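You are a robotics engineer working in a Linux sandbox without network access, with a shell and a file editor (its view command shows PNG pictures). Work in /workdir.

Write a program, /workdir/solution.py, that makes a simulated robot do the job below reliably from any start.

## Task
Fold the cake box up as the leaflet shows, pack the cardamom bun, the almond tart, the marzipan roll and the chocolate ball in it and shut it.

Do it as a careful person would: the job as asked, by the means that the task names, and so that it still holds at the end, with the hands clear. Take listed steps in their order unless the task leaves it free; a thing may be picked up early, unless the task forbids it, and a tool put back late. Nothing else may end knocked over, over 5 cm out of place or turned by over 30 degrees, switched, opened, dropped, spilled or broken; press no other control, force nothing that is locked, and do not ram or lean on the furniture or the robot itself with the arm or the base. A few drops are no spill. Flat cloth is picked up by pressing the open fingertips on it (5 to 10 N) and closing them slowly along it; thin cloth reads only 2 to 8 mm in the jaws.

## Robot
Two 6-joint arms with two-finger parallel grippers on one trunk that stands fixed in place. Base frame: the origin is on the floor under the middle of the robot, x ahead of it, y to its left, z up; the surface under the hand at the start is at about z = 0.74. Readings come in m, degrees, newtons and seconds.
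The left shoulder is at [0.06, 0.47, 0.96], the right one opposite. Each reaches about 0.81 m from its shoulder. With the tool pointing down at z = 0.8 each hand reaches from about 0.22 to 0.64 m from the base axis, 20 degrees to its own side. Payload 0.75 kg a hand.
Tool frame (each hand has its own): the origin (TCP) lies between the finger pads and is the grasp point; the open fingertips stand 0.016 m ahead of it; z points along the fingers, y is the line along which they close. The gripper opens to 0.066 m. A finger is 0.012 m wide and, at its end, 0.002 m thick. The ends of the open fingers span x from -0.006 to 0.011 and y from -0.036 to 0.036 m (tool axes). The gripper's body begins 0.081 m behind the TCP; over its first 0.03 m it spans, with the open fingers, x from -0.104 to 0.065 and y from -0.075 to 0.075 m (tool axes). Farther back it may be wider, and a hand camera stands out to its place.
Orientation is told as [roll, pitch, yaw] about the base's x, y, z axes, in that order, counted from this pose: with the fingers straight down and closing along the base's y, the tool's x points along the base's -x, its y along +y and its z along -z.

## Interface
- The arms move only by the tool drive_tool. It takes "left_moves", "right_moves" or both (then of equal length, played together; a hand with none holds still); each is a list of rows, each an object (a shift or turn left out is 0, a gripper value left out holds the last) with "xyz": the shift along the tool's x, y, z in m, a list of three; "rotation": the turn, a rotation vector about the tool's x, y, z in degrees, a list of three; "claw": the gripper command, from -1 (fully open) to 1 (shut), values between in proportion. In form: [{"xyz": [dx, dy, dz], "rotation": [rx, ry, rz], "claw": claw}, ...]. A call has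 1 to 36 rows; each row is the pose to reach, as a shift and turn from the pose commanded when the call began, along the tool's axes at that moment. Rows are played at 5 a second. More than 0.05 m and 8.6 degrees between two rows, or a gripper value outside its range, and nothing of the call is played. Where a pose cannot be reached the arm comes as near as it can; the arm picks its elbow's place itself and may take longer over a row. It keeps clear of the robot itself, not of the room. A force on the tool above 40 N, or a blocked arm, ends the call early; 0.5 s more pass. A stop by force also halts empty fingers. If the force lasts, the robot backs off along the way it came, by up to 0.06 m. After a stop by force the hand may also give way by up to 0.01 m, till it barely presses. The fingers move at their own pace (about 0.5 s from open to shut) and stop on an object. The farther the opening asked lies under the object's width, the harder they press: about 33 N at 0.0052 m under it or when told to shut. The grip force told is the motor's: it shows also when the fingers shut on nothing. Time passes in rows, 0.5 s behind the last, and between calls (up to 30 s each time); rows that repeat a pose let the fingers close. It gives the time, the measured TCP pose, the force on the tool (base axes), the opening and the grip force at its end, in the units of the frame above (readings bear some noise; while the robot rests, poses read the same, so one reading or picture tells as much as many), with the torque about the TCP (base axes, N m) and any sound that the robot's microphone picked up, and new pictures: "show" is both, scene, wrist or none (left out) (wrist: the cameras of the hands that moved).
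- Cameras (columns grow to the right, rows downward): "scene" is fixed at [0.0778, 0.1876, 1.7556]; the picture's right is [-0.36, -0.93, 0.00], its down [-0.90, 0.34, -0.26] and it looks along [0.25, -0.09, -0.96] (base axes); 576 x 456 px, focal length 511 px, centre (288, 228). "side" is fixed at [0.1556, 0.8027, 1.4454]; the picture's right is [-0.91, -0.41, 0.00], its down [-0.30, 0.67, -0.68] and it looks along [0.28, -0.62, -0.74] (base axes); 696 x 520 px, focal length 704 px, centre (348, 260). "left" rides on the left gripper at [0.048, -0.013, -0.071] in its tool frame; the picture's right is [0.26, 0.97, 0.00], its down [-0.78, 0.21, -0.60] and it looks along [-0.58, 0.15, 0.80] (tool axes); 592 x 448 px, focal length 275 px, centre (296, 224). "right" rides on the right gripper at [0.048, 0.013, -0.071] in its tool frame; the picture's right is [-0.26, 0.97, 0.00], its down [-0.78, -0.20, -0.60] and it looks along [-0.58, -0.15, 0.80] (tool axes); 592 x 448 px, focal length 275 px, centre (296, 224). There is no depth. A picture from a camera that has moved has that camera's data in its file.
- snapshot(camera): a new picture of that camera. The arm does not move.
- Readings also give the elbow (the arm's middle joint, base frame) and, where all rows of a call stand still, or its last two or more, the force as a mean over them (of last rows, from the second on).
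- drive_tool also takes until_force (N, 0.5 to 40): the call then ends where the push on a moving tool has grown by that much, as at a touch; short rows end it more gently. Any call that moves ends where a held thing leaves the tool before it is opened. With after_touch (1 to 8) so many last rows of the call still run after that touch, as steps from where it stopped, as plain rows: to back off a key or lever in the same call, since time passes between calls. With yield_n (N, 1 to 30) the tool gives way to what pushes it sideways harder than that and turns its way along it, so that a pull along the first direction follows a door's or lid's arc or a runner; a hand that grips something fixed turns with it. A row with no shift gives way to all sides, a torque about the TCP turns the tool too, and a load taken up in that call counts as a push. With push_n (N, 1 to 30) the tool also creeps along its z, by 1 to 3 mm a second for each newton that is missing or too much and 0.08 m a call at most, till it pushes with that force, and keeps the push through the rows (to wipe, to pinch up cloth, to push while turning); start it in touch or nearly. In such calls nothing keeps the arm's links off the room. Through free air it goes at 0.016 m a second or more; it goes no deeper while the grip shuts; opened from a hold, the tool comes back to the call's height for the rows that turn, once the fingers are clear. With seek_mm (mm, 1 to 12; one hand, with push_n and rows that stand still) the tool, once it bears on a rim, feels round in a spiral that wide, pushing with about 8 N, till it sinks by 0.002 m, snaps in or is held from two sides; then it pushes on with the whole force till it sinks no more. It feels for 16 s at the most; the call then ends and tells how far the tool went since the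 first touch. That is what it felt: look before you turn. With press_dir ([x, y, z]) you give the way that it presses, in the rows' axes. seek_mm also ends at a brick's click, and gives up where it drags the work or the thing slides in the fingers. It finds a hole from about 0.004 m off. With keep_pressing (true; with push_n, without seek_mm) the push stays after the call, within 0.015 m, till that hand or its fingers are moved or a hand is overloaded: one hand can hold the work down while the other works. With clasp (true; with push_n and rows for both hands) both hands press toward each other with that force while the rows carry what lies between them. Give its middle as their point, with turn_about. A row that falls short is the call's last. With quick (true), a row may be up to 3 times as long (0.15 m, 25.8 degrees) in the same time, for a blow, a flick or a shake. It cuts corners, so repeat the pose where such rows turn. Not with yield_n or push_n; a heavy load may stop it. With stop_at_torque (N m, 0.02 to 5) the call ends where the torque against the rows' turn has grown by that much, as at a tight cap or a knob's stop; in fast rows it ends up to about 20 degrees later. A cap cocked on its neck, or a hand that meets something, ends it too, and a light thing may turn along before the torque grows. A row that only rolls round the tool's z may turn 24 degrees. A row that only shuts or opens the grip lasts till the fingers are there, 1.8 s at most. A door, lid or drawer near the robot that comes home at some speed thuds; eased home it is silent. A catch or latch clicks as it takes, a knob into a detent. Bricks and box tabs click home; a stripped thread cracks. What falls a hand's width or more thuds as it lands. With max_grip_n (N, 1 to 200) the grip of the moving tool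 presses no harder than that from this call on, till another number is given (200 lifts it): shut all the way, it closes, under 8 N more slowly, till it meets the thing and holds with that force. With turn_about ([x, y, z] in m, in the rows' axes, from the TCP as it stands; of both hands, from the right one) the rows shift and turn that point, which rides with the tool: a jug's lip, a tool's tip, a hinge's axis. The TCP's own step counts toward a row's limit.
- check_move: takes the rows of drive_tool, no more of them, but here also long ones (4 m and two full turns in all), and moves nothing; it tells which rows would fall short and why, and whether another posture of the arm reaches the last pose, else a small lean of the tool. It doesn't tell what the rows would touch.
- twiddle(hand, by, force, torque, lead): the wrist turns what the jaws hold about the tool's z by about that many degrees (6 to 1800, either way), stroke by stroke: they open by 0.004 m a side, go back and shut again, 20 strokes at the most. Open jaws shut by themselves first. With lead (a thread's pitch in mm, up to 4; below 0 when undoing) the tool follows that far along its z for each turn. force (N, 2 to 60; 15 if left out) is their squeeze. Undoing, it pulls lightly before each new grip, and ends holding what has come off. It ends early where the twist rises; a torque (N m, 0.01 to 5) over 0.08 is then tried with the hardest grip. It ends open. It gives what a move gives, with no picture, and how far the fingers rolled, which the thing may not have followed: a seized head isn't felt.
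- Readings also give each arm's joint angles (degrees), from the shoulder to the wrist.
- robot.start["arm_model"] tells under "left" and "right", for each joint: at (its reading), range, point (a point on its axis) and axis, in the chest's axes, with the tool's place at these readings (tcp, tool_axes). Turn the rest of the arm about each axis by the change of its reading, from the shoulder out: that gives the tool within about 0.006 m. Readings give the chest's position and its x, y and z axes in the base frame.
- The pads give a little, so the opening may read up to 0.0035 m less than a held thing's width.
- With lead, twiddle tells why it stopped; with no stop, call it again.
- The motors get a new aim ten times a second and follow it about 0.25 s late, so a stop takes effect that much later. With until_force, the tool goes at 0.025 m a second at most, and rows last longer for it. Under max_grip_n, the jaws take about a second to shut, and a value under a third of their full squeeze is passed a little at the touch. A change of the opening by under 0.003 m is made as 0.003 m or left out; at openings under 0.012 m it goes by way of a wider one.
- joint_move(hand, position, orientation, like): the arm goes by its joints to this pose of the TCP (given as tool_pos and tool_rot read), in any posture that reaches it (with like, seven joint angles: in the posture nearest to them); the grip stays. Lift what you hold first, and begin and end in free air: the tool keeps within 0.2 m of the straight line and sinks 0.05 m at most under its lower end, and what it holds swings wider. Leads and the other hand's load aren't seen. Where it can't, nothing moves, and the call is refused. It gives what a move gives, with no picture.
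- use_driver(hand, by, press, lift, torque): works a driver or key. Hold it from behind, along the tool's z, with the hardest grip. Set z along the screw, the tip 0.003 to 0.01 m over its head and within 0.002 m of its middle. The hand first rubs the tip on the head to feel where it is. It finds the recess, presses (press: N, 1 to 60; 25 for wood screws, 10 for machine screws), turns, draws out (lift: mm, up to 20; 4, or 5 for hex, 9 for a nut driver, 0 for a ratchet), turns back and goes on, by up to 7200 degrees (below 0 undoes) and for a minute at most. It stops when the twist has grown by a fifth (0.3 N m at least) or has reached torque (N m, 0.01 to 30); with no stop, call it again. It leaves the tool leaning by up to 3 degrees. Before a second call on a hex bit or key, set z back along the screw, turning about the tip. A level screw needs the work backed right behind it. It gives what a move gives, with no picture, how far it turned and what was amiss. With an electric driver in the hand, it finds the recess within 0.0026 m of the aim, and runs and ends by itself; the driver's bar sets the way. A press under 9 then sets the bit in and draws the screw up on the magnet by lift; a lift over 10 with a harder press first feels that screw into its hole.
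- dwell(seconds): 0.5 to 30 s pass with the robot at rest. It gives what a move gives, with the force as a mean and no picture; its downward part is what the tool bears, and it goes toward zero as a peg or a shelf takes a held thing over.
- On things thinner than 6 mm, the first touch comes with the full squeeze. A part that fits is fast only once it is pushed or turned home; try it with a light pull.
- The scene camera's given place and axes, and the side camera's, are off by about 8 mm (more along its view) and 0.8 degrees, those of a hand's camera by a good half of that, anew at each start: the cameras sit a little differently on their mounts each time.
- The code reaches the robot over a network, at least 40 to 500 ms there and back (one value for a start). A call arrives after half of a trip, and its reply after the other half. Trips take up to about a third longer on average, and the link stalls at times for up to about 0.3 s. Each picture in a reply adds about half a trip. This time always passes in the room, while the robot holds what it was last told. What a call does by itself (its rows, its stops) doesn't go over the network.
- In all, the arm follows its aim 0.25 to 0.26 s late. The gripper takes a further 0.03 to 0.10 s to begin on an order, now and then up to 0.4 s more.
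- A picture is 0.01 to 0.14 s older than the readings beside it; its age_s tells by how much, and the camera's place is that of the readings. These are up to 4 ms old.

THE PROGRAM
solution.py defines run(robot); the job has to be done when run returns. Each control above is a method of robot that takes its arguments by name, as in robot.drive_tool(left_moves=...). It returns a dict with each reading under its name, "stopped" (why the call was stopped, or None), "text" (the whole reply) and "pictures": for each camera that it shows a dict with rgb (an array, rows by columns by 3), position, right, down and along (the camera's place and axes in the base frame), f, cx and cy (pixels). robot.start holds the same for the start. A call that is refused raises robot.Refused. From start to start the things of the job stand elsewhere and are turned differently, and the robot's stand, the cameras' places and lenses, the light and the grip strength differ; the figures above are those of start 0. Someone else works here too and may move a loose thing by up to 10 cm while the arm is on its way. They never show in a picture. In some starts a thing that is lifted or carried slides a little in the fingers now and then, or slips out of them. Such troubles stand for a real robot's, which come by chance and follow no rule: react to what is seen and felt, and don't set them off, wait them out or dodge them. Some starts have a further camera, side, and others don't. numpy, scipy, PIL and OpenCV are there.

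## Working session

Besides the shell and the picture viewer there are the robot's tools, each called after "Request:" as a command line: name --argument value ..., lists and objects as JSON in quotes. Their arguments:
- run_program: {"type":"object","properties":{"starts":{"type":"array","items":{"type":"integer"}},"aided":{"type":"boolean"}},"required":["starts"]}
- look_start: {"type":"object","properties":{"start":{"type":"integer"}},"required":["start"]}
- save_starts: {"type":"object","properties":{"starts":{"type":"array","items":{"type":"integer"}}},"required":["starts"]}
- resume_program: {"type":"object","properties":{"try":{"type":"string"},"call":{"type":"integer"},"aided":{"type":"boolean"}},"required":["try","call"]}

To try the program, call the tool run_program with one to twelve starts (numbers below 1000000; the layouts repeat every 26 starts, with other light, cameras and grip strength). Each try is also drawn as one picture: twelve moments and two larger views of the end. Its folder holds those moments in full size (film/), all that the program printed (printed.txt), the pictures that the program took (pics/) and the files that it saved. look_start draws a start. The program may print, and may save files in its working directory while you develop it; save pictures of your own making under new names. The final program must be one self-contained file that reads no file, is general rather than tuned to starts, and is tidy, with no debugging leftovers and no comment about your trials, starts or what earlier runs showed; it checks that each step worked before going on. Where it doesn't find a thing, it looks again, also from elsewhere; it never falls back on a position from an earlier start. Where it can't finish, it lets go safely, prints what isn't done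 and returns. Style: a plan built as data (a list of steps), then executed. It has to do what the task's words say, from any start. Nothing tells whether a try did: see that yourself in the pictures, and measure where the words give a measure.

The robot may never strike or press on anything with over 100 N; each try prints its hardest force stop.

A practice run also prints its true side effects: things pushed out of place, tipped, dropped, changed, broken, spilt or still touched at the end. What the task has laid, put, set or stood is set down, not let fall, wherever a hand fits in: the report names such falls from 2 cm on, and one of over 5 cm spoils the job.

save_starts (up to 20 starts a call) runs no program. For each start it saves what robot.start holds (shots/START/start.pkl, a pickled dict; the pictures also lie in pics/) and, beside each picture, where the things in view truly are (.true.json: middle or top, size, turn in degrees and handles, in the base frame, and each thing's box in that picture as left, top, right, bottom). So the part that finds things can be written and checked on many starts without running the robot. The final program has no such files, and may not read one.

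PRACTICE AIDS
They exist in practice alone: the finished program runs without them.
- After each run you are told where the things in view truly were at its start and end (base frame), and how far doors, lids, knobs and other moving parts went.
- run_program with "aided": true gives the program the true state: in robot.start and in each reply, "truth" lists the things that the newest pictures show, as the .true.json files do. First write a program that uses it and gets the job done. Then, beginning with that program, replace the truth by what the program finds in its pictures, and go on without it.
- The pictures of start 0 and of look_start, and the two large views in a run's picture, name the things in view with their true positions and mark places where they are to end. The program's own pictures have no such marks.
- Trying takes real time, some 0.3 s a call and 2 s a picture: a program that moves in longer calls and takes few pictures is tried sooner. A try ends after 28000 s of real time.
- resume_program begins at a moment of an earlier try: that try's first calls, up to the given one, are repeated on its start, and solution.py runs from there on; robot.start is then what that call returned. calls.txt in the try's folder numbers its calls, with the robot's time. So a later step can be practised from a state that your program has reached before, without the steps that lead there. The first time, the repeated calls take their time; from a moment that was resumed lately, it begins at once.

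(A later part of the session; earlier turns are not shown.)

```bash
cd /workdir; cat dev/ctl.py; cat mk2.sh; head -5 runs/071_start48/calls.txt; tail -3 runs/071_start48/calls.txt; ls runs/071_start48 | head -30; du -sh runs; df -h . | tail -1
```

```text
import copy
DATA=[]
LOG=open('log.txt','w')
def log(*a): print(*a,file=LOG,flush=True)
def claw(w): return float(np.clip(1-2*w/0.066,-1,1))
BAND=np.radians([0.17,1.1,0.45,0.25,0.4,0.3])
KP=np.array([43,215,215,10.4,37,10.4])
class Arm:
    push=np.zeros(3)
    def __init__(s,h,r):
        s.h=h; s.read(r); s.q=s.qm.copy(); s.lag=np.zeros(6); s.bias=np.zeros(6); s.cmd=fk(h,s.q); s.moved=np.zeros(6); s.x=np.zeros(18); s.des=s.tip(s.q)
    def tip(s,q):
        p,R=fk(s.h,q+dqof(s.x,q)); return p+R@TIP,R
    def read(s,r):
        h=s.h; s.p=np.array(r[h+'_tool_pos']); s.R=rpy2R(r[h+'_tool_rot']); q=qread(h,r); q2=ik(h,s.p,s.R,q)
        q=q2 if q2 is not None and np.abs(q2-q).max()<0.004 else q
        s.sl=np.clip(getattr(s,'sl',0)+(q-getattr(s,'qm',q))/np.radians(.12),-1,1); s.qm=q
        s.F=np.array(r[h+'_ft_force']); s.T=np.array(r.get(h+'_ft_torque',[0,0,0])); s.w=r[h+'_width']; s.gf=r[h+'_finger_force']
    def toq(s,p,R):
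        q=ik(s.h,p-R@TIP,R,s.q)
        if q is not None: q=q-dqof(s.x,q)
        if q is None or (q<QLO).any() or (q>QHI).any(): raise ValueError(f'{s.h} out of reach {p} {None if q is None else np.degrees(q)}')
        return q
    def step(s,p,R,F=None,off=0):
        q=s.toq(p,R); d=q-s.q; s.moved+=np.abs(d); s.lag=np.clip(s.lag+4*d,-BAND,BAND); s.q=q; s.des=(p,R)
        ff=0 if F is None else fk(s.h,q,True).T@np.r_[F,np.cross(R@(TIP+[0,off,0]),F)]/KP
        s.push=np.zeros(3) if F is None else F
        k=np.ones(6); k[1]=max(.55,1+min(0,s.push[2])/28)
        return fk(s.h,np.clip(q+s.lag*k-s.bias+ff,QLO,QHI))
class Bot:
    def __init__(s, robot):
        s.r=robot; s.arm={h:Arm(h,robot.start) for h in SH}; s.truth={}; s.take(robot.start); s.n=0; s.shots=[]; s.c,s.B=s.frame()
    def take(s,r):
        s.last=r
        for a in s.arm.values():
            if 'left_tool_pos' in r: a.read(r)
        for t in r.get('truth') or []: s.truth[t['name']]=t
        if r.get('truth') and r.get('pictures'): s.fresh={t['name']:t for t in r['truth']}
    def poses(s,h,way,vel,w):
        "way points: (p,R,grip,F,off): p is the place of the point `off` along tool y from the tips' middle"
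        p,R=s.arm[h].des; out=[]; F=s.arm[h].push
        for q in way:
            p1,R1=np.array(q[0],float),q[1]; g=q[2] if len(q)>2 else None; F1=np.array(q[3],float) if len(q)>3 and q[3] is not None else np.zeros(3); off=q[4] if len(q)>4 else 0
            d=rvec(R.T@R1); p=p+R[:,1]*off
            n=max(1,int(np.ceil(max(np.linalg.norm(p1-p)/vel,np.linalg.norm(d)/w)-1e-6)))
            for i in range(1,n+1): Ri=R@rv(d*i/n); out.append((p+(p1-p)*i/n-Ri[:,1]*off,Ri,g,F+(F1-F)*i/n,off))
            p,R,F=p1-R1[:,1]*off,R1,F1
        return out
    def go(s,left=None,right=None,vel=0.025,w=5,show='none',hold=0,free=False,tag='',**kw):
        old={h:copy.deepcopy(a.__dict__) for h,a in s.arm.items()}; n0=s.n
        try: return s.go_(left,right,vel,w,show,hold,free,tag,**kw)
        except ValueError:
            if s.n<=n0+1:
                for h,a in s.arm.items(): a.__dict__=old[h]
            raise
    def go_(s,left,right,vel,w,show,hold,free,tag,**kw):
        P={h:s.poses(h,wy,vel,w) for h,wy in (('left',left),('right',right)) if wy}
        n=max(len(v) for v in P.values())+hold
        for h in P:
            P[h]+= [P[h][-1]]*(n-len(P[h])); a=s.arm[h]; a.moved[:]=0
            a.off=P[h][-1][4]; P[h]=[a.step(p,R,F,o)+(g,) for p,R,g,F,o in P[h]]
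        def fill():
          while True:
            bad=None; prev={h:s.arm[h].cmd+(None,) for h in P}
            for i in range(len(P[h])):
                if any(np.linalg.norm(P[k][i][0]-prev[k][0])>0.049 or np.linalg.norm(rvec(prev[k][1].T@P[k][i][1]))>8.4 for k in P): bad=i; break
                prev={k:P[k][i] for k in P}
            if bad is None: break
            for k in P:
                (p0,Ra,g0),(p1,Rb,g1)=prev[k],P[k][bad]; P[k].insert(bad,((p0+p1)/2,Ra@rv(rvec(Ra.T@Rb)/2),g1))
        h=list(P)[0]; again=0
        while P[h]:
            fill(); n=len(P[h]); a={}; j=1
            while j<min(n,36) and all(np.linalg.norm(rvec(s.arm[k].cmd[1].T@P[k][j][1]))<150 for k in P): j+=1
            for k in P:
                p0,Rc=s.arm[k].cmd; rr=[]
                for p,R,g in P[k][:j]:
                    row={'xyz':(Rc.T@(p-p0)).tolist(),'rotation':rvec(Rc.T@R).tolist()}
                    if g is not None: row['claw']=claw(g)
                    rr.append(row)
                a[k+'_moves']=rr
            t=s.r.check_move(**a)['text']; s.n+=1
            if 'short' in t: raise ValueError(tag+' '+t[:300])
            if show!='none' and j>=n: a['show']=show
            r=s.r.drive_tool(**a,**kw); s.take(r); s.n+=1; s.keep(r)
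            for k in P: s.arm[k].cmd=P[k][j-1][:2]
            extra=[l for l in r['text'].split('\n') if not l.startswith(('left','right','time_s','chest','stops so far','stopped in row')) or 'short' in l]
            if extra: log('TEXT',extra)
            if r['stopped']:
                log('STOP',r['stopped'][:60])
                for k in P: s.arm[k].cmd=fk(k,s.arm[k].qm)
                if 'held' in r['stopped'] and again<3: again+=1; j=min(j,int(r['stopped'].split()[3]))-1
                else:
                    for k in P: a=s.arm[k]; a.q=a.qm.copy(); a.lag[:]=0; a.bias[:]=0; a.des=a.tip(a.q); a.push=np.zeros(3)
                    break
            for k in P: P[k]=P[k][j:]
        for h in P:
            a=s.arm[h]; p,R=a.tip(a.qm)
            log(s.n,tag,h[0],r['time_s'],np.round(s.B.T@(p+R[:,1]*np.sign(a.off)*a.w/2-s.c)*1000,1),'e',np.round(s.B.T@(p-a.des[0])*1000,1),np.round(s.B.T@rvec(R@a.des[1].T),1),'F',np.round(s.B.T@a.F),'w',a.w,a.gf)
            DATA.append(dict(h=h,tag=tag,qc=ik(h,*a.cmd,a.qm),qm=a.qm,q=a.q,F=a.F,T=a.T,lag=a.lag.copy(),push=a.push,moved=a.moved.copy(),stop=r['stopped'],w=a.w,gf=a.gf,x=a.x))
            if free: a.bias+=np.where(a.moved>BAND,0.4,0)*(a.qm-a.q)
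        return r
    def keep(s,r):
        for c,p in (r.get('pictures') or {}).items():
            s.shots.append(dict(p,cam=c,n=s.n,q={h:a.qm for h,a in s.arm.items()},lag={h:a.lag.copy() for h,a in s.arm.items()},w={h:a.w for h,a in s.arm.items()},truth=dict(s.truth)))
    def snap(s,*cs):
        for c in cs: r=s.r.snapshot(camera=c); s.take(r); s.n+=1; s.keep(r)
        return r['pictures'][c]
    def frame(s):
        T=s.fresh; flat=lambda *ns: all(abs(s.ang(n))<2.5 for n in ns); A=[];P=[];D=[]
        K={'right side':(91.4,0,-90),'left side':(-91.4,0,90),'front wall':(0,-76.5,180),'back wall':(0,76.6,0)}
        if flat('front wall'): K['wall top']=(0,-129.7,180)
        if flat('back wall'): K['lid']=(0,130,0)
        if flat('back wall','lid'): K.update({'right lid wing':(86.3,201.5,-90),'left lid wing':(-86.3,201.5,90),'lid flap':(0,273,0)})
        if 'cake box' in T: A.append(0); P.append(complex(*T['cake box']['centre'][:2])); D.append(np.exp(1j*np.radians(T['cake box']['yaw'])))
        for k,(x,y,a) in K.items():
            t=T.get('cake box '+k)
            if t: A.append(complex(x,y)/1000); P.append(complex(*t['pivot'][:2])); D.append(complex(*t['axis'][:2])*np.exp(-1j*np.radians(a)))
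        if not A: return s.c,s.B
        A=np.array(A);P=np.array(P); r=((P-P.mean())*np.conj(A-A.mean())).sum()+np.mean(D)*.015; r/=abs(r); c=P.mean()-r*A.mean()
        return np.array([c.real,c.imag,0.74]),Rz(np.angle(r))
    def angles(s):
        log('  ANG',s.n,{''.join(w[0] for w in n[9:].split()):t['now'] for n,t in s.truth.items() if 'now' in t and abs(t['now'])>1.4}, np.round(s.frame()[0][:2]*1000),round(rvec(s.frame()[1])[2],1),s.truth['cake box']['tilt'] or '')
    def dump(s): pickle.dump(s.shots,open('shots.pkl','wb'))
    def W(s,x,y,z): return s.c+s.B@np.array([x,y,z])/1000
    def O(s,z,y): return s.B@axes(z,y)
    def jgo(s,show='none',**goal):
        way={}; Q={h:(s.arm[h].q.copy(),s.arm[h].toq(*g[:2])) for h,g in goal.items()}
        n=int(max(np.abs(b-a).max() for a,b in Q.values())/0.08)+1
        for h,(a,b) in Q.items(): way[h]=[s.arm[h].tip(a+(b-a)*i/n)+tuple(goal[h][2:]) for i in range(1,n+1)]
        return s.go(**way,free=True,hold=1,vel=0.04,w=7.5,show=show)
    def sync(s,h,up=0.02):
        a=s.arm[h]; p=a.p+[0,0,up]; R=a.R; r=s.r.joint_move(hand=h,position=p.tolist(),orientation=Rot.from_matrix(R@R0.T).as_euler('xyz',degrees=True).tolist()); s.take(r); s.n+=1
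        a.cmd=(p,R); a.q=ik(h,p,R,a.qm); a.lag[:]=0; a.bias[:]=0; a.des=a.tip(a.q); a.push=np.zeros(3); log('SYNC',a.p-p)
    def dwell(s,t): s.take(s.r.dwell(seconds=t)); s.n+=1
    def ang(s,n): return s.truth.get('cake box '+n,{'now':0})['now']
    def refit(s,*cs):
        if cs: s.snap(*cs)
        s.c,s.B=s.frame(); s.angles(); s.save(str(s.n),True)
    def save(s,name,q=False):
        pickle.dump(dict(arm={h:a.__dict__ for h,a in s.arm.items()},truth=s.truth,n=s.n,c=s.c,B=s.B),open(name+'.ck','wb')); q or log('CHECKPOINT',name,s.n)
def load(robot,f):
    d=pickle.load(open('/workdir/runs/'+f+'.ck','rb')); b=Bot.__new__(Bot); b.r=robot; b.shots=[]; b.arm={}
    for h,v in d.pop('arm').items(): b.arm[h]=Arm.__new__(Arm); b.arm[h].__dict__=v
    b.__dict__.update(d); b.fresh=b.truth; return b
def lean(az,a,spin):
    "tool leaning by a toward azimuth az (the way it points); spin = heading of tool y"
    return rv(a*np.array([np.sin(np.radians(az)),-np.cos(np.radians(az)),0]))@rv([0,0,spin-90])@R0
def prefix(robot):
    b=Bot(robot); W=b.W; B=b.B
    park={'left':(np.array([0.30,0.42,0.98]),R0),'right':(np.array([0.30,-0.35,0.98]),R0)}
    b.jgo(**park); b.snap('scene','side')
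    for p,R in [(W(50,150,130),lean(0,0,0)),(W(60,60,110),lean(-90,30,30)),(W(60,-60,100),lean(-60,20,90)),(W(20,60,110),lean(180,25,90)),(W(-40,120,130),lean(180,15,170)),(W(40,200,130),lean(90,15,140))]:
        b.jgo(left=(p,B@R,0.066),show='wrist')
    b.jgo(left=park['left'])
    for p,R in [(W(60,-120,130),lean(90,15,90)),(W(60,-20,100),lean(70,40,130)),(W(0,-30,110),lean(110,30,180)),(W(20,-80,90),lean(90,35,60)),(W(-20,-160,110),lean(90,5,170))]:
        b.jgo(right=(p,B@R,0.066),show='wrist')
    for h,a in b.arm.items(): a.x=calibrate(h,[p for p in b.shots if p['cam']==h],b.c,b.B); a.des=a.tip(a.q)
    b.save('cal'); return b

def at(p,R,side,w):
    "tool tip-centre when the finger on `side` (+-1 along tool y) has its tip at p"
    return p-R[:,1]*side*w/2
cd /workdir; cat dev/kin.py dev/vis0.py dev/cal0.py dev/ctl.py dev/prim.py dev/prim2.py dev/prim3.py dev/prim4.py dev/prim5.py dev/prim6.py $(for a in "$@"; do echo dev/$a.py; done) > solution.py; python3 -m py_compile solution.py
1 0.1 s check_move
2 3.3 s drive_tool
3 3.6 s snapshot
4 3.8 s check_move
5 8.0 s drive_tool
1902 1679.6 s check_move
1903 1682.1 s drive_tool
1904 1682.3 s snapshot
1565.ck
1602.ck
1613.ck
1648.ck
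1681.ck
1692.ck
1693.ck
1704.ck
1723.ck
1733.ck
1735.ck
1737.ck
1739.ck
1746.ck
1760.ck
1781.ck
1797.ck
1811.ck
1814.ck
1836.ck
1858.ck
1880.ck
1904.ck
calls.txt
film
film.png
log.txt
pics
printed.txt
solution.py
1.6G	runs
/dev/vda        252G  3.2G   78G   4% /
```

```bash
cd /workdir; sed -i 's/3\*(s.w\[h\]>0 and s.held)/3*bool(s.w[h]>0 and s.held)/; s/min(88,j.angle(side+. side.)+10)/min(88 if j.angle(side+" side")>73 else 66,j.angle(side+" side")+14)/' fin/t_dry.py; V=-v python3 fin/t_dry.py 380 140 0 | tail -22; for a in "250 200 30 .32 -.13 100" "460 40 -27 .47 -.32 0" "300 260 34 .47 -.13 60" "440 250 -20 .32 -.32 150"; do echo "## $a"; python3 fin/t_dry.py $a | cut -c1-200 | head -20; done
```

```text
=== STEP 3 fold the flap up 339 t391
=== STEP 4 fold the left side up 453 t504
=== STEP 5 fold the left wing up 573 t629
=== STEP 6 fold the inner wall up 730 t788
=== STEP 7 fold the left side up 762 t823
=== STEP 8 turn the left back ear in 815 t884
=== STEP 9 turn the left front ear in 849 t929
=== STEP 10 fold the right side up 883 t969
=== STEP 11 turn the right back ear in 936 t1027
=== STEP 12 turn the right front ear in 966 t1063
=== STEP 13 lift the front wall 998 t1104
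=== STEP 14 roll the inner wall over 1035 t1150
=== STEP 15 click its tabs home 1101 t1239
=== STEP 16 raise the back wall and lid 1261 t1396
=== STEP 17 pack the cardamom bun 1303 t1467
--- NEAR ['q2'] right [0.361 0.141 0.752] [65. 67. 37. -5. 50. 11.]
=== STEP 18 pack the almond tart 1329 t1511
=== STEP 19 pack the marzipan roll 1355 t1553
=== STEP 20 pack the chocolate ball 1381 t1594
--- NEAR ['q2'] right [0.291 0.155 0.766] [ 63.  67.  35.  24.  59. -56.]
=== STEP 21 shut the lid 1407 t1643
dry 1734 s 1457 calls /tmp/tmpkqgpiipw
## 250 200 30 .32 -.13 100
The box is folded, packed and shut.
--- NEAR ['q6'] right [ 0.303 -0.135  0.917] [ 53.   2. 115.   4.  43. 171.]
--- NEAR ['q2'] right [0.361 0.141 0.752] [65. 67. 37. -5. 50. 11.]
--- NEAR ['q6'] right [ 0.303 -0.135  0.917] [ 53.   2. 115.   4.  43. 171.]
--- NEAR ['q6'] right [ 0.303 -0.135  0.917] [ 53.   2. 115.   4.  43. 171.]
--- NEAR ['q6'] right [ 0.303 -0.135  0.917] [ 53.   2. 115.   4.  43. 171.]
--- NEAR ['q2'] right [0.291 0.155 0.766] [ 63.  67.  35.  24.  59. -56.]
dry 1747 s 1457 calls /tmp/tmpw1v6hu9b
## 460 40 -27 .47 -.32 0
The box is folded, packed and shut.
--- NEAR ['q2'] right [0.361 0.141 0.752] [65. 67. 37. -5. 50. 11.]
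--- NEAR ['q2'] right [0.291 0.155 0.766] [ 63.  67.  35.  24.  59. -56.]
dry 1729 s 1455 calls /tmp/tmptj5eo9zt
## 300 260 34 .47 -.13 60
The box is folded, packed and shut.
--- NEAR ['q2'] right [0.361 0.141 0.752] [65. 67. 37. -5. 50. 11.]
--- NEAR ['q2'] right [0.291 0.155 0.766] [ 63.  67.  35.  24.  59. -56.]
dry 1735 s 1457 calls /tmp/tmpc_n7a6ww
## 440 250 -20 .32 -.32 150
The box is folded, packed and shut.
--- NEAR ['q5'] right [ 0.4   -0.362  0.874] [ 23.  -7. 145. -74.   9. 115.]
--- NEAR ['q2'] right [0.361 0.141 0.752] [65. 67. 37. -5. 50. 11.]
--- NEAR ['q2'] right [0.291 0.155 0.766] [ 63.  67.  35.  24.  59. -56.]
dry 1757 s 1457 calls /tmp/tmprcz9p62g
```

```bash
cd /workdir; cat dev/prim4.py dev/prim6.py; grep -n "class Fold\|class Flap\|class H" -A22 dev/prim.py | head -60
```

```text
def auto(robot,*cks):
    "the checkpoint whose time fits robot.start"
    def t(c):
        d,n=c.split('/'); return float([l for l in open(f'/workdir/runs/{d}/calls.txt') if l.split()[0]==n][0].split()[1])
    return load(robot,min(cks,key=lambda c:abs(t(c)-robot.start['time_s'])))
def anchor(b,x=0,y=45,N=22,a=27):
    p=b.W(x,y,3); R=b.B@lean(-90,a,90); b.jgo(left=(p+[0,0,.08],R,0)); b.go(left=[(p+[0,0,.01],R)],free=True,hold=1); b.go(left=[(p,R)],vel=.004)
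    P=Press(b,'left',N,lambda row,n:(p,R,None,[0,0,-n])); P.build(0); return P
V=lambda a: np.array(cs(a))
def aslant(f,lam): return f.O(-lam)@rv([0,-f.sg*min(7,lam/4),0])
def wedge(b,x0=0,lam=42,spin=90):
    f=Flap(b,'front wall',x0,-76.5,-90,61,spin,'right')
    def row(u,z,Fu=0,Fz=0): return (f.at(u,z),aslant(f,lam),.066,f.F(Fu,Fz),f.sg*.033)
    e=60+54*cs(b.ang('inner wall')+b.ang('wall top'))[0]
    p,R,_,_,o=row(e+8,70); b.jgo(right=(p-R[:,1]*o,R,.066)); b.go(right=[row(e+8,14)],free=True,hold=1,vel=.02)
    arc=lambda a: row(*(48*V(a)+2*V(a-90)+[0,1.5]),*(min(5,a/8)*V(a+90)))
    for tag,rows in (('in',[row(e+6,4),row(e-12,4)]),('up',[row(88,22,-1,2)]),('root',[row(66,4,-2,0)]),('w30',[row(57,8,-2,2),row(49,18,-2,3),arc(30)]),('w60',[arc(45),arc(60)]),('w88',[arc(75),arc(88)])):
        b.go(right=rows,vel=.01,hold=2 if tag!='w88' else 10,show='wrist'); tell(b,tag)
    b.go(right=[row(*(48*V(a)+2*V(a-90)+[0,1.5])) for a in (70,50)]+[row(50,34),row(95,85)],vel=.02,hold=1,show='wrist'); tell(b,'free')
def over(b,x0=-50,ell=36,spin=270,G=9):
    f=Flap(b,'front wall',x0,-76.5,-90,61,spin,'right'); A=b.arm['right']
    def row(u,z,lam,w,Fu=0,Fz=0,g=None): return (f.at(u,z),aslant(f,lam),(w if g is None else g)/1000,f.F(Fu,Fz),-f.sg*w/2000)
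    def cfg(h0,rel,lam,w=None,F=4,out=0):
        ell=np.interp(rel,[90,120,155],[28,36,46]); h1=min(90,(rel-20)*.65); psi=h0+rel; H1=53.2*V(h0)+[0,1.5]; H2=H1+6.7*V(h0+h1)
        p=H2+ell*V(psi)+(out+3.5+(52-ell)*np.tan(np.radians(np.clip(113-lam-psi,0,40))))*V(psi-90)
        if w is None: j=V(-lam); n=V(h0-90); w=max((H1+2*n-p)@j,(2-(p-[0,1.5])@n)/(j@n))
        return row(*p,lam,w,*(F*V(min(psi+90,h0+185))))
    h0=b.ang('front wall'); rel=b.ang('inner wall')+b.ang('wall top')
    p,R=cfg(h0,rel,30,0,0,20)[:2]; b.go(right=[(b.arm['right'].des[0]+[0,0,.03],b.arm['right'].des[1])]); b.jgo(right=(p+[0,0,.07],R,0)); b.go(right=[(p,R)],free=True,hold=1,vel=.02)
    steps=[('h88',[cfg(h0+5,rel+3,30,0,1),cfg(70,rel+12,30,0,3),cfg(88,max(55,rel+20),30,0)],{}),
        ('r90',[cfg(89,70,27,30),cfg(89,90,22,None)],{}),('r120',[cfg(89,105,17,None),cfg(89,120,12)],dict(max_grip_n=14)),
        ('r150',[cfg(89,135,7,F=6),cfg(89,150,3,F=8)],{}),('low',[row(-27,10,0,31,0,-3)],{}),
        ('sq15',[row(-22,10,0,24,0,-1,g=0)],dict(max_grip_n=15)),('sq22',[row(-16,10,0,18,g=0)],dict(max_grip_n=22)),('sq33',[row(-9,10,0,10,g=0)],dict(max_grip_n=200))]
    for tag,rows,kw in steps:
        r=b.go(right=rows,vel=.008,hold=4,show='wrist',**kw); tell(b,tag); b.save(str(b.n),True)
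        if 'click' in r['text']: break
        if r['stopped'] and 'held' not in r['stopped']: return False
    return True
def ridge(b,u=-5):
    unpress(b,'left',.09); b.refit('scene'); tell(b,'unanchored')
    for x,az,a in ((60,-90,20),(65,-115,25),(70,-125,30),(75,-135,30),(75,-110,35)):
        p=b.W(x,-76.5-u,59.5); R=b.B@lean(az,a,180)
        try: b.jgo(left=(p+[0,0,.03],R,0)); b.go(left=[(p+[0,0,.008],R)],free=True,hold=1,show='wrist'); break
        except ValueError as e: log('---',x,az,a,str(e)[:150])
    b.go(left=[(p,R)],vel=.004)
    for n in (8,14,20,26,32):
        b.go(left=[(p-[0,0,n/10000],R,None,b.B@[0,.15*n,-n])],hold=3,show='wrist'); tell(b,f'press{n} {borne(b.arm["left"]):.0f}','left')
    b.save(str(b.n),True); b.go(left=[(p,R),(p+[0,0,.05],R)],hold=1,show='wrist'); tell(b,'unpressed')
    p,R=b.arm['right'].des; b.go(right=[(p,R,.014),(p,R,.022)],hold=3,show='wrist',max_grip_n=200); tell(b,'open'); b.save(str(b.n),True)

def unstraddle(b):
    p,R=b.arm['right'].des; b.go(right=[(p,R,.014),(p,R,.022)],hold=3,show='wrist',max_grip_n=200); tell(b,'open')
    b.go(right=[(p,R,.04),(p+[0,0,.1],R)],hold=3,show='wrist'); tell(b,'up'); unpress(b,'left',.09); b.refit('scene'); tell(b,'free')
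def BW(b,x0=0): return Flap(b,'back wall',x0,76.6,90,196,90)
def stage(b,tag,h='left',**kw):
    r=b.go(show='wrist',**kw); b.snap('scene'); tl(b,tag+f' {b.arm[h].w*1000:.0f}/{b.arm[h].gf:.0f}',h); return r
def hoist(b):
    f=BW(b); phi=b.ang('lid flap')
    def held(b0,b1,phi,w=0,F=0,up=0): return (f.at(*(lidpt(b0,b1,143)+(20+up)*V(b0+b1+phi))),f.O(b0+b1+phi-90),w/1000,f.F(*(F*V(b0+b1+15))))
    b.jgo(left=held(0,0,phi,34,0,70)[:3]); b.go(left=[held(0,0,phi,34)],free=True,hold=1,vel=.015); b.go(left=[held(0,0,phi)],hold=5,max_grip_n=200)
    stage(b,'lift',left=[held(a,8,np.interp(a,[0,50],[phi,45]),F=min(4,a/4)) for a in (6,12,20,30)],vel=.015,hold=2)
    stage(b,'pull',left=[held(a,8,k,F=4) for a,k in ((42,45),(52,43),(62,40))],vel=.015,hold=5)
    b.go(left=[held(45,7,45,F=2),held(24,3,phi),held(24,3,phi,36),held(24,3,phi,36),held(24,3,phi,36,0,50)],vel=.015,hold=1); b.refit('left','scene'); tl(b,'hoisted')
def backup(b,lam=50):
    f=BW(b); b0,b1=b.ang('back wall'),b.ang('lid'); e=lidpt(b0,b1,143)
    row=lambda p,F=(0,0): (f.at(*p),f.O(-lam),0,f.F(*F))
    on=lambda a,k,F=0: row(lidpt(a,k,127,-4),F*V(a+k+70))
    p,R=b.arm['left'].des; b.go(left=[(p+b.B@[0,.06,0],R,0)]); b.go(left=[row(e+[45,30]),row(e+[16,-26])],free=True,hold=1,vel=.025)
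    stage(b,'b65',left=[on(a,b1+4,1.5) for a in np.linspace(b0-3,65,5)],vel=.02,hold=1)
    stage(b,'b91',left=[on(a,12,2) for a in (75,85,94)],vel=.015,hold=15)
    b.go(left=[on(a,6) for a in (80,65,50,38)]+[row(lidpt(38,6,127,-4)+[40,0])],vel=.025,hold=1); b.refit('left','scene'); tl(b,'backed')
def close(b,H=4.5):
    f=BW(b); b0,b1=b.ang('back wall'),b.ang('lid'); L=b.arm['left']; Rr=b.arm['right']
    def wall(a,F=0,lam=58,w=0,Fz=0,out=0): return (f.at(*(44*V(a)+(3+out)*V(a-90)+[0,1.5])),f.O(-lam),w/1000,f.F(-F,Fz+F*.4*cs(a)[0]),f.sg*w/2000)
    def on(a,k,s,F=0,out=0): return (f.at(*lidpt(a,k,s,-3.5-out)),f.O(-68),.066,f.F(*(F*V(a+k+90))),-f.sg*.033)
    ps,Rs=Rr.des; stop=lambda F:[(ps,Rs,None,b.B@[0,F,0])]
    p,R,_,_,o=on(b0,b1,75,0,10); b.go(left=[(p+b.B@[0,.085,.01],R,.066,None,o)],free=True,vel=.025); b.go(left=[(p,R,.066,None,o)],free=True,hold=1,vel=.02)
    dn=np.array([0,0,-1.5]); low=lambda r:r[:3]+(r[3]+dn,r[4])
    stage(b,'b68',left=[on(b0+3,b1,75,1),low(on(68,b1+4,70,1.5))],vel=.01,hold=2); tl(b,'   r','right')
    stage(b,'b91',left=[low(on(80,b1+7,64,2)),low(on(90,b1+10,58,2.5))],right=stop(.5)+stop(1),vel=.01,hold=2); tl(b,'   r','right')
    stage(b,'wall',left=[wall(91,H,64,66,-1.5)],right=stop(H-1),vel=.006,hold=2); tl(b,'   r','right')
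    for lam in (46,33): stage(b,f'lam{lam}',left=[wall(91,H,lam,66,-2)],w=2.5,hold=2)
    stage(b,'relax',left=[wall(91,1,31,66,-2)],right=stop(0),hold=2); b.refit('scene')
def tuck(b,want=106):
    f=BW(b); Rr=b.arm['right']; L=b.arm['left']; Rs=Rr.des[1]
    b0,b1,phi=[b.ang(n) for n in ('back wall','lid','lid flap')]; e=lidpt(b0,b1,143); al=b0+b1+phi
    row=lambda p,F=(0,0): (f.at(*p),Rs,None,f.F(*F))
    on=lambda a,d=0,F=0: row(e+29*V(a)+(5+d)*V(a-90),(F,0))
    pl,Rl=L.des; o=f.sg*.033; left=lambda R,Fy,Fz:[(pl+Rl[:,1]*o,R,None,f.F(-Fy,-Fz),o)]
    b.go(right=[row((-190,45)),on(al,18)],free=True,hold=1,vel=.015)
    stage(b,'flap','right',right=[on(al),on((al+250)/2,0,1),on(250,0,2)],vel=.008,hold=2)
    F=2; v=-76.6-66
    for i in range(4):
        y=(b.B.T@(Rr.tip(Rr.qm)[0]-L.tip(L.qm)[0]-L.tip(L.qm)[1][:,1]*o))[1]*1000+3; err=v-y
        if err<1.5: break
        F+=min(2,err*.15); stage(b,f'in {err:.1f} {F:.1f}','right',right=[row((v,on(262)[0][2]*1000-740),(F,0))],left=left(Rl,F,2),vel=.006,hold=2)
    stage(b,'down','right',right=[row((v,61),(F,-2))],left=left(f.O(-20),F,2),vel=.006,w=3,hold=2)
    stage(b,'off','right',right=[row((v-22,66)),row((v-26,110))],left=left(f.O(-20),1,3),vel=.012,hold=1)
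    stage(b,'lam9',left=left(f.O(-9),1,4),w=3,hold=2)
    stage(b,'top','right',right=[row((-120,110)),row((-120,80))],vel=.015,hold=1,free=True)
    stage(b,'press','right',right=[row((-120,55),(0,-8))],vel=.006,hold=5)
    p,R=L.des; b.go(left=[(p+b.B@[0,.008,.004],R),(p+b.B@[0,.08,.12],R)],hold=1,vel=.02); b.dwell(15); b.refit('scene'); tl(b,'held')
    stage(b,'gone','right',right=[row((-120,58)),row((-130,100)),row((-200,170))],vel=.008,hold=1)
    for t in (5,25): b.dwell(t); b.snap('scene'); tl(b,'end')
SLOTS=[('cardamom bun',22,32,151),('almond tart',-22,-15,174),('marzipan roll',50,-14,155),('chocolate ball',-46,38,205)]
def pack(b,name,x,y,sp,G=3):
    A=b.arm['right']; b.snap('scene'); t=b.truth[name]; l,w,_=t['size']; c=np.array([*t['centre'][:2],.752]); up=np.array([0,0,1.])
    for lam in (20,23,26,29,32):
        Rp=b.B@lean(sp-90,lam,sp); pp=b.W(x,y,11.5)
        try: qp=A.toq(pp,Rp); A.toq(pp+up*.075,Rp); break
        except ValueError: pass
    best=[]
    for s in (t['yaw']+np.array([90,-90]) if l>w+.005 else np.arange(0,360,20)):
        try: q=A.toq(c,lean(s-90,lam,s))
        except ValueError: continue
        if abs(q[4])>.3: best.append((np.abs(q-qp)[3:].sum(),s))
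    s=min(best)[1]; R=lean(s-90,lam,s); wide=min(.066,w+.02)
    b.jgo(right=(c+up*.07,R,wide)); b.go(right=[(c+up*.03,R)],free=True,hold=1,show='wrist'); b.go(right=[(c,R)],vel=.008,hold=1,free=True)
    r=b.go(right=[(c,R,0)],hold=9,max_grip_n=G,show='wrist'); o=[lam,round(s),f'{A.w*1000:.1f}/{A.gf:.1f}',np.round((A.tip(A.qm)[0]-c)*1000,1)]
    b.go(right=[(c+up*.075,R)],vel=.015,show='wrist'); o+=[f'{A.w*1000:.1f}/{A.gf:.1f}',b.truth[name]['centre'],b.truth[name]['tilt']]
    b.jgo(right=(pp+up*.075,Rp)); b.go(right=[(pp+up*.015,Rp)],vel=.012,free=True,hold=1); b.go(right=[(pp,Rp)],vel=.005,hold=1,show='wrist'); o+=[f'{A.w*1000:.1f}/{A.gf:.1f}',np.round((A.tip(A.qm)[0]-pp)*1000,1),b.truth[name]['centre'][2]]
    b.go(right=[(pp,Rp,A.w+.009)],hold=3); b.go(right=[(pp-Rp[:,2]*.02,Rp),(pp+up*.085-Rp[:,2]*.02,Rp)],vel=.015,hold=1,show='wrist',max_grip_n=200); b.refit('scene')
    t=b.truth[name]; log('---',b.n,name,*o,'=>',np.round(b.B.T@(t['centre']-b.c)*1000),t['tilt'],np.round(b.c[:2]*1000))
2:class Flap:
3-    def __init__(s,b,name,x,y,az,L,spin,h='left'):
4-        s.b=b; s.h=h; s.name=name; s.H=np.array([x,y,1.5]); s.az=az; s.u=np.r_[cs(az),0]; s.L=L; s.spin=spin; s.sg=1 if cs(az-spin)[0]>0 else -1
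5-    def ang(s): return round(s.b.ang(s.name)+(s.b.ang('wall top') if s.name=='inner wall' else 0),1)
6-    def at(s,d,z): return s.b.W(*(s.H+s.u*d+[0,0,z-1.5]))
7-    def on(s,a,r): c,n=cs(a); return s.at(r*c,1.5+r*n)
8-    def O(s,a): return s.b.B@lean(s.az,a,s.spin)
9-    def F(s,d,z): return s.b.B@(s.u*d+[0,0,z])
10-def drag(b,goal,yaw,N=20,h='left',pt=(20,0),spin=0):
11-    W=b.W; R=b.B@lean(0,0,spin); p=W(*pt,3); F=np.array([0,0,-N])
12-    b.jgo(**{h:(p+[0,0,.08],R,0.066)}); b.go(**{h:[(p+[0,0,.01],R)]},free=True,hold=1)
13-    b.go(**{h:[(p,R),(p,R,None,F)]},vel=.004,hold=1)
14-    b.c=np.array([*goal,0.74]); b.B=rv([0,0,yaw]); R1=b.B@lean(0,0,spin); p1=W(*pt,3); u=unit(p1-p)*N*.21
15-    b.go(**{h:[(p,R,None,F+u),(p1,R1,None,F+u)]},vel=.012,w=3,hold=3,tag='drag')
16-    b.go(**{h:[(p1,R1,None,F),(p1,R1),(p1+[0,0,.09],R1)]},hold=1); b.refit('scene')
17-def seat(b,f,N,d,th=-3.0,w=.066):
18-    R=f.O(th); p=f.at(d,3); F=f.F(0,-N); o=-f.sg*w/2
19-    b.jgo(**{f.h:(p+[0,0,.07]-R[:,1]*o,R,w)})
20-    b.go(**{f.h:[(p+[0,0,.01],R,None,None,o)]},free=True,hold=1)
21-    b.go(**{f.h:[(p,R,None,None,o),(p,R,None,F,o)]},vel=.004,hold=1)
22-def stroke(b,f,rows,N,pull,**kw):
23-    "rows: (d of inner tip, lean, true width mm, asked width mm)"
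24-    way=[]; s=unit((f.at(0,0)-SH[f.h])*[1,1,0])@b.B@f.u
```

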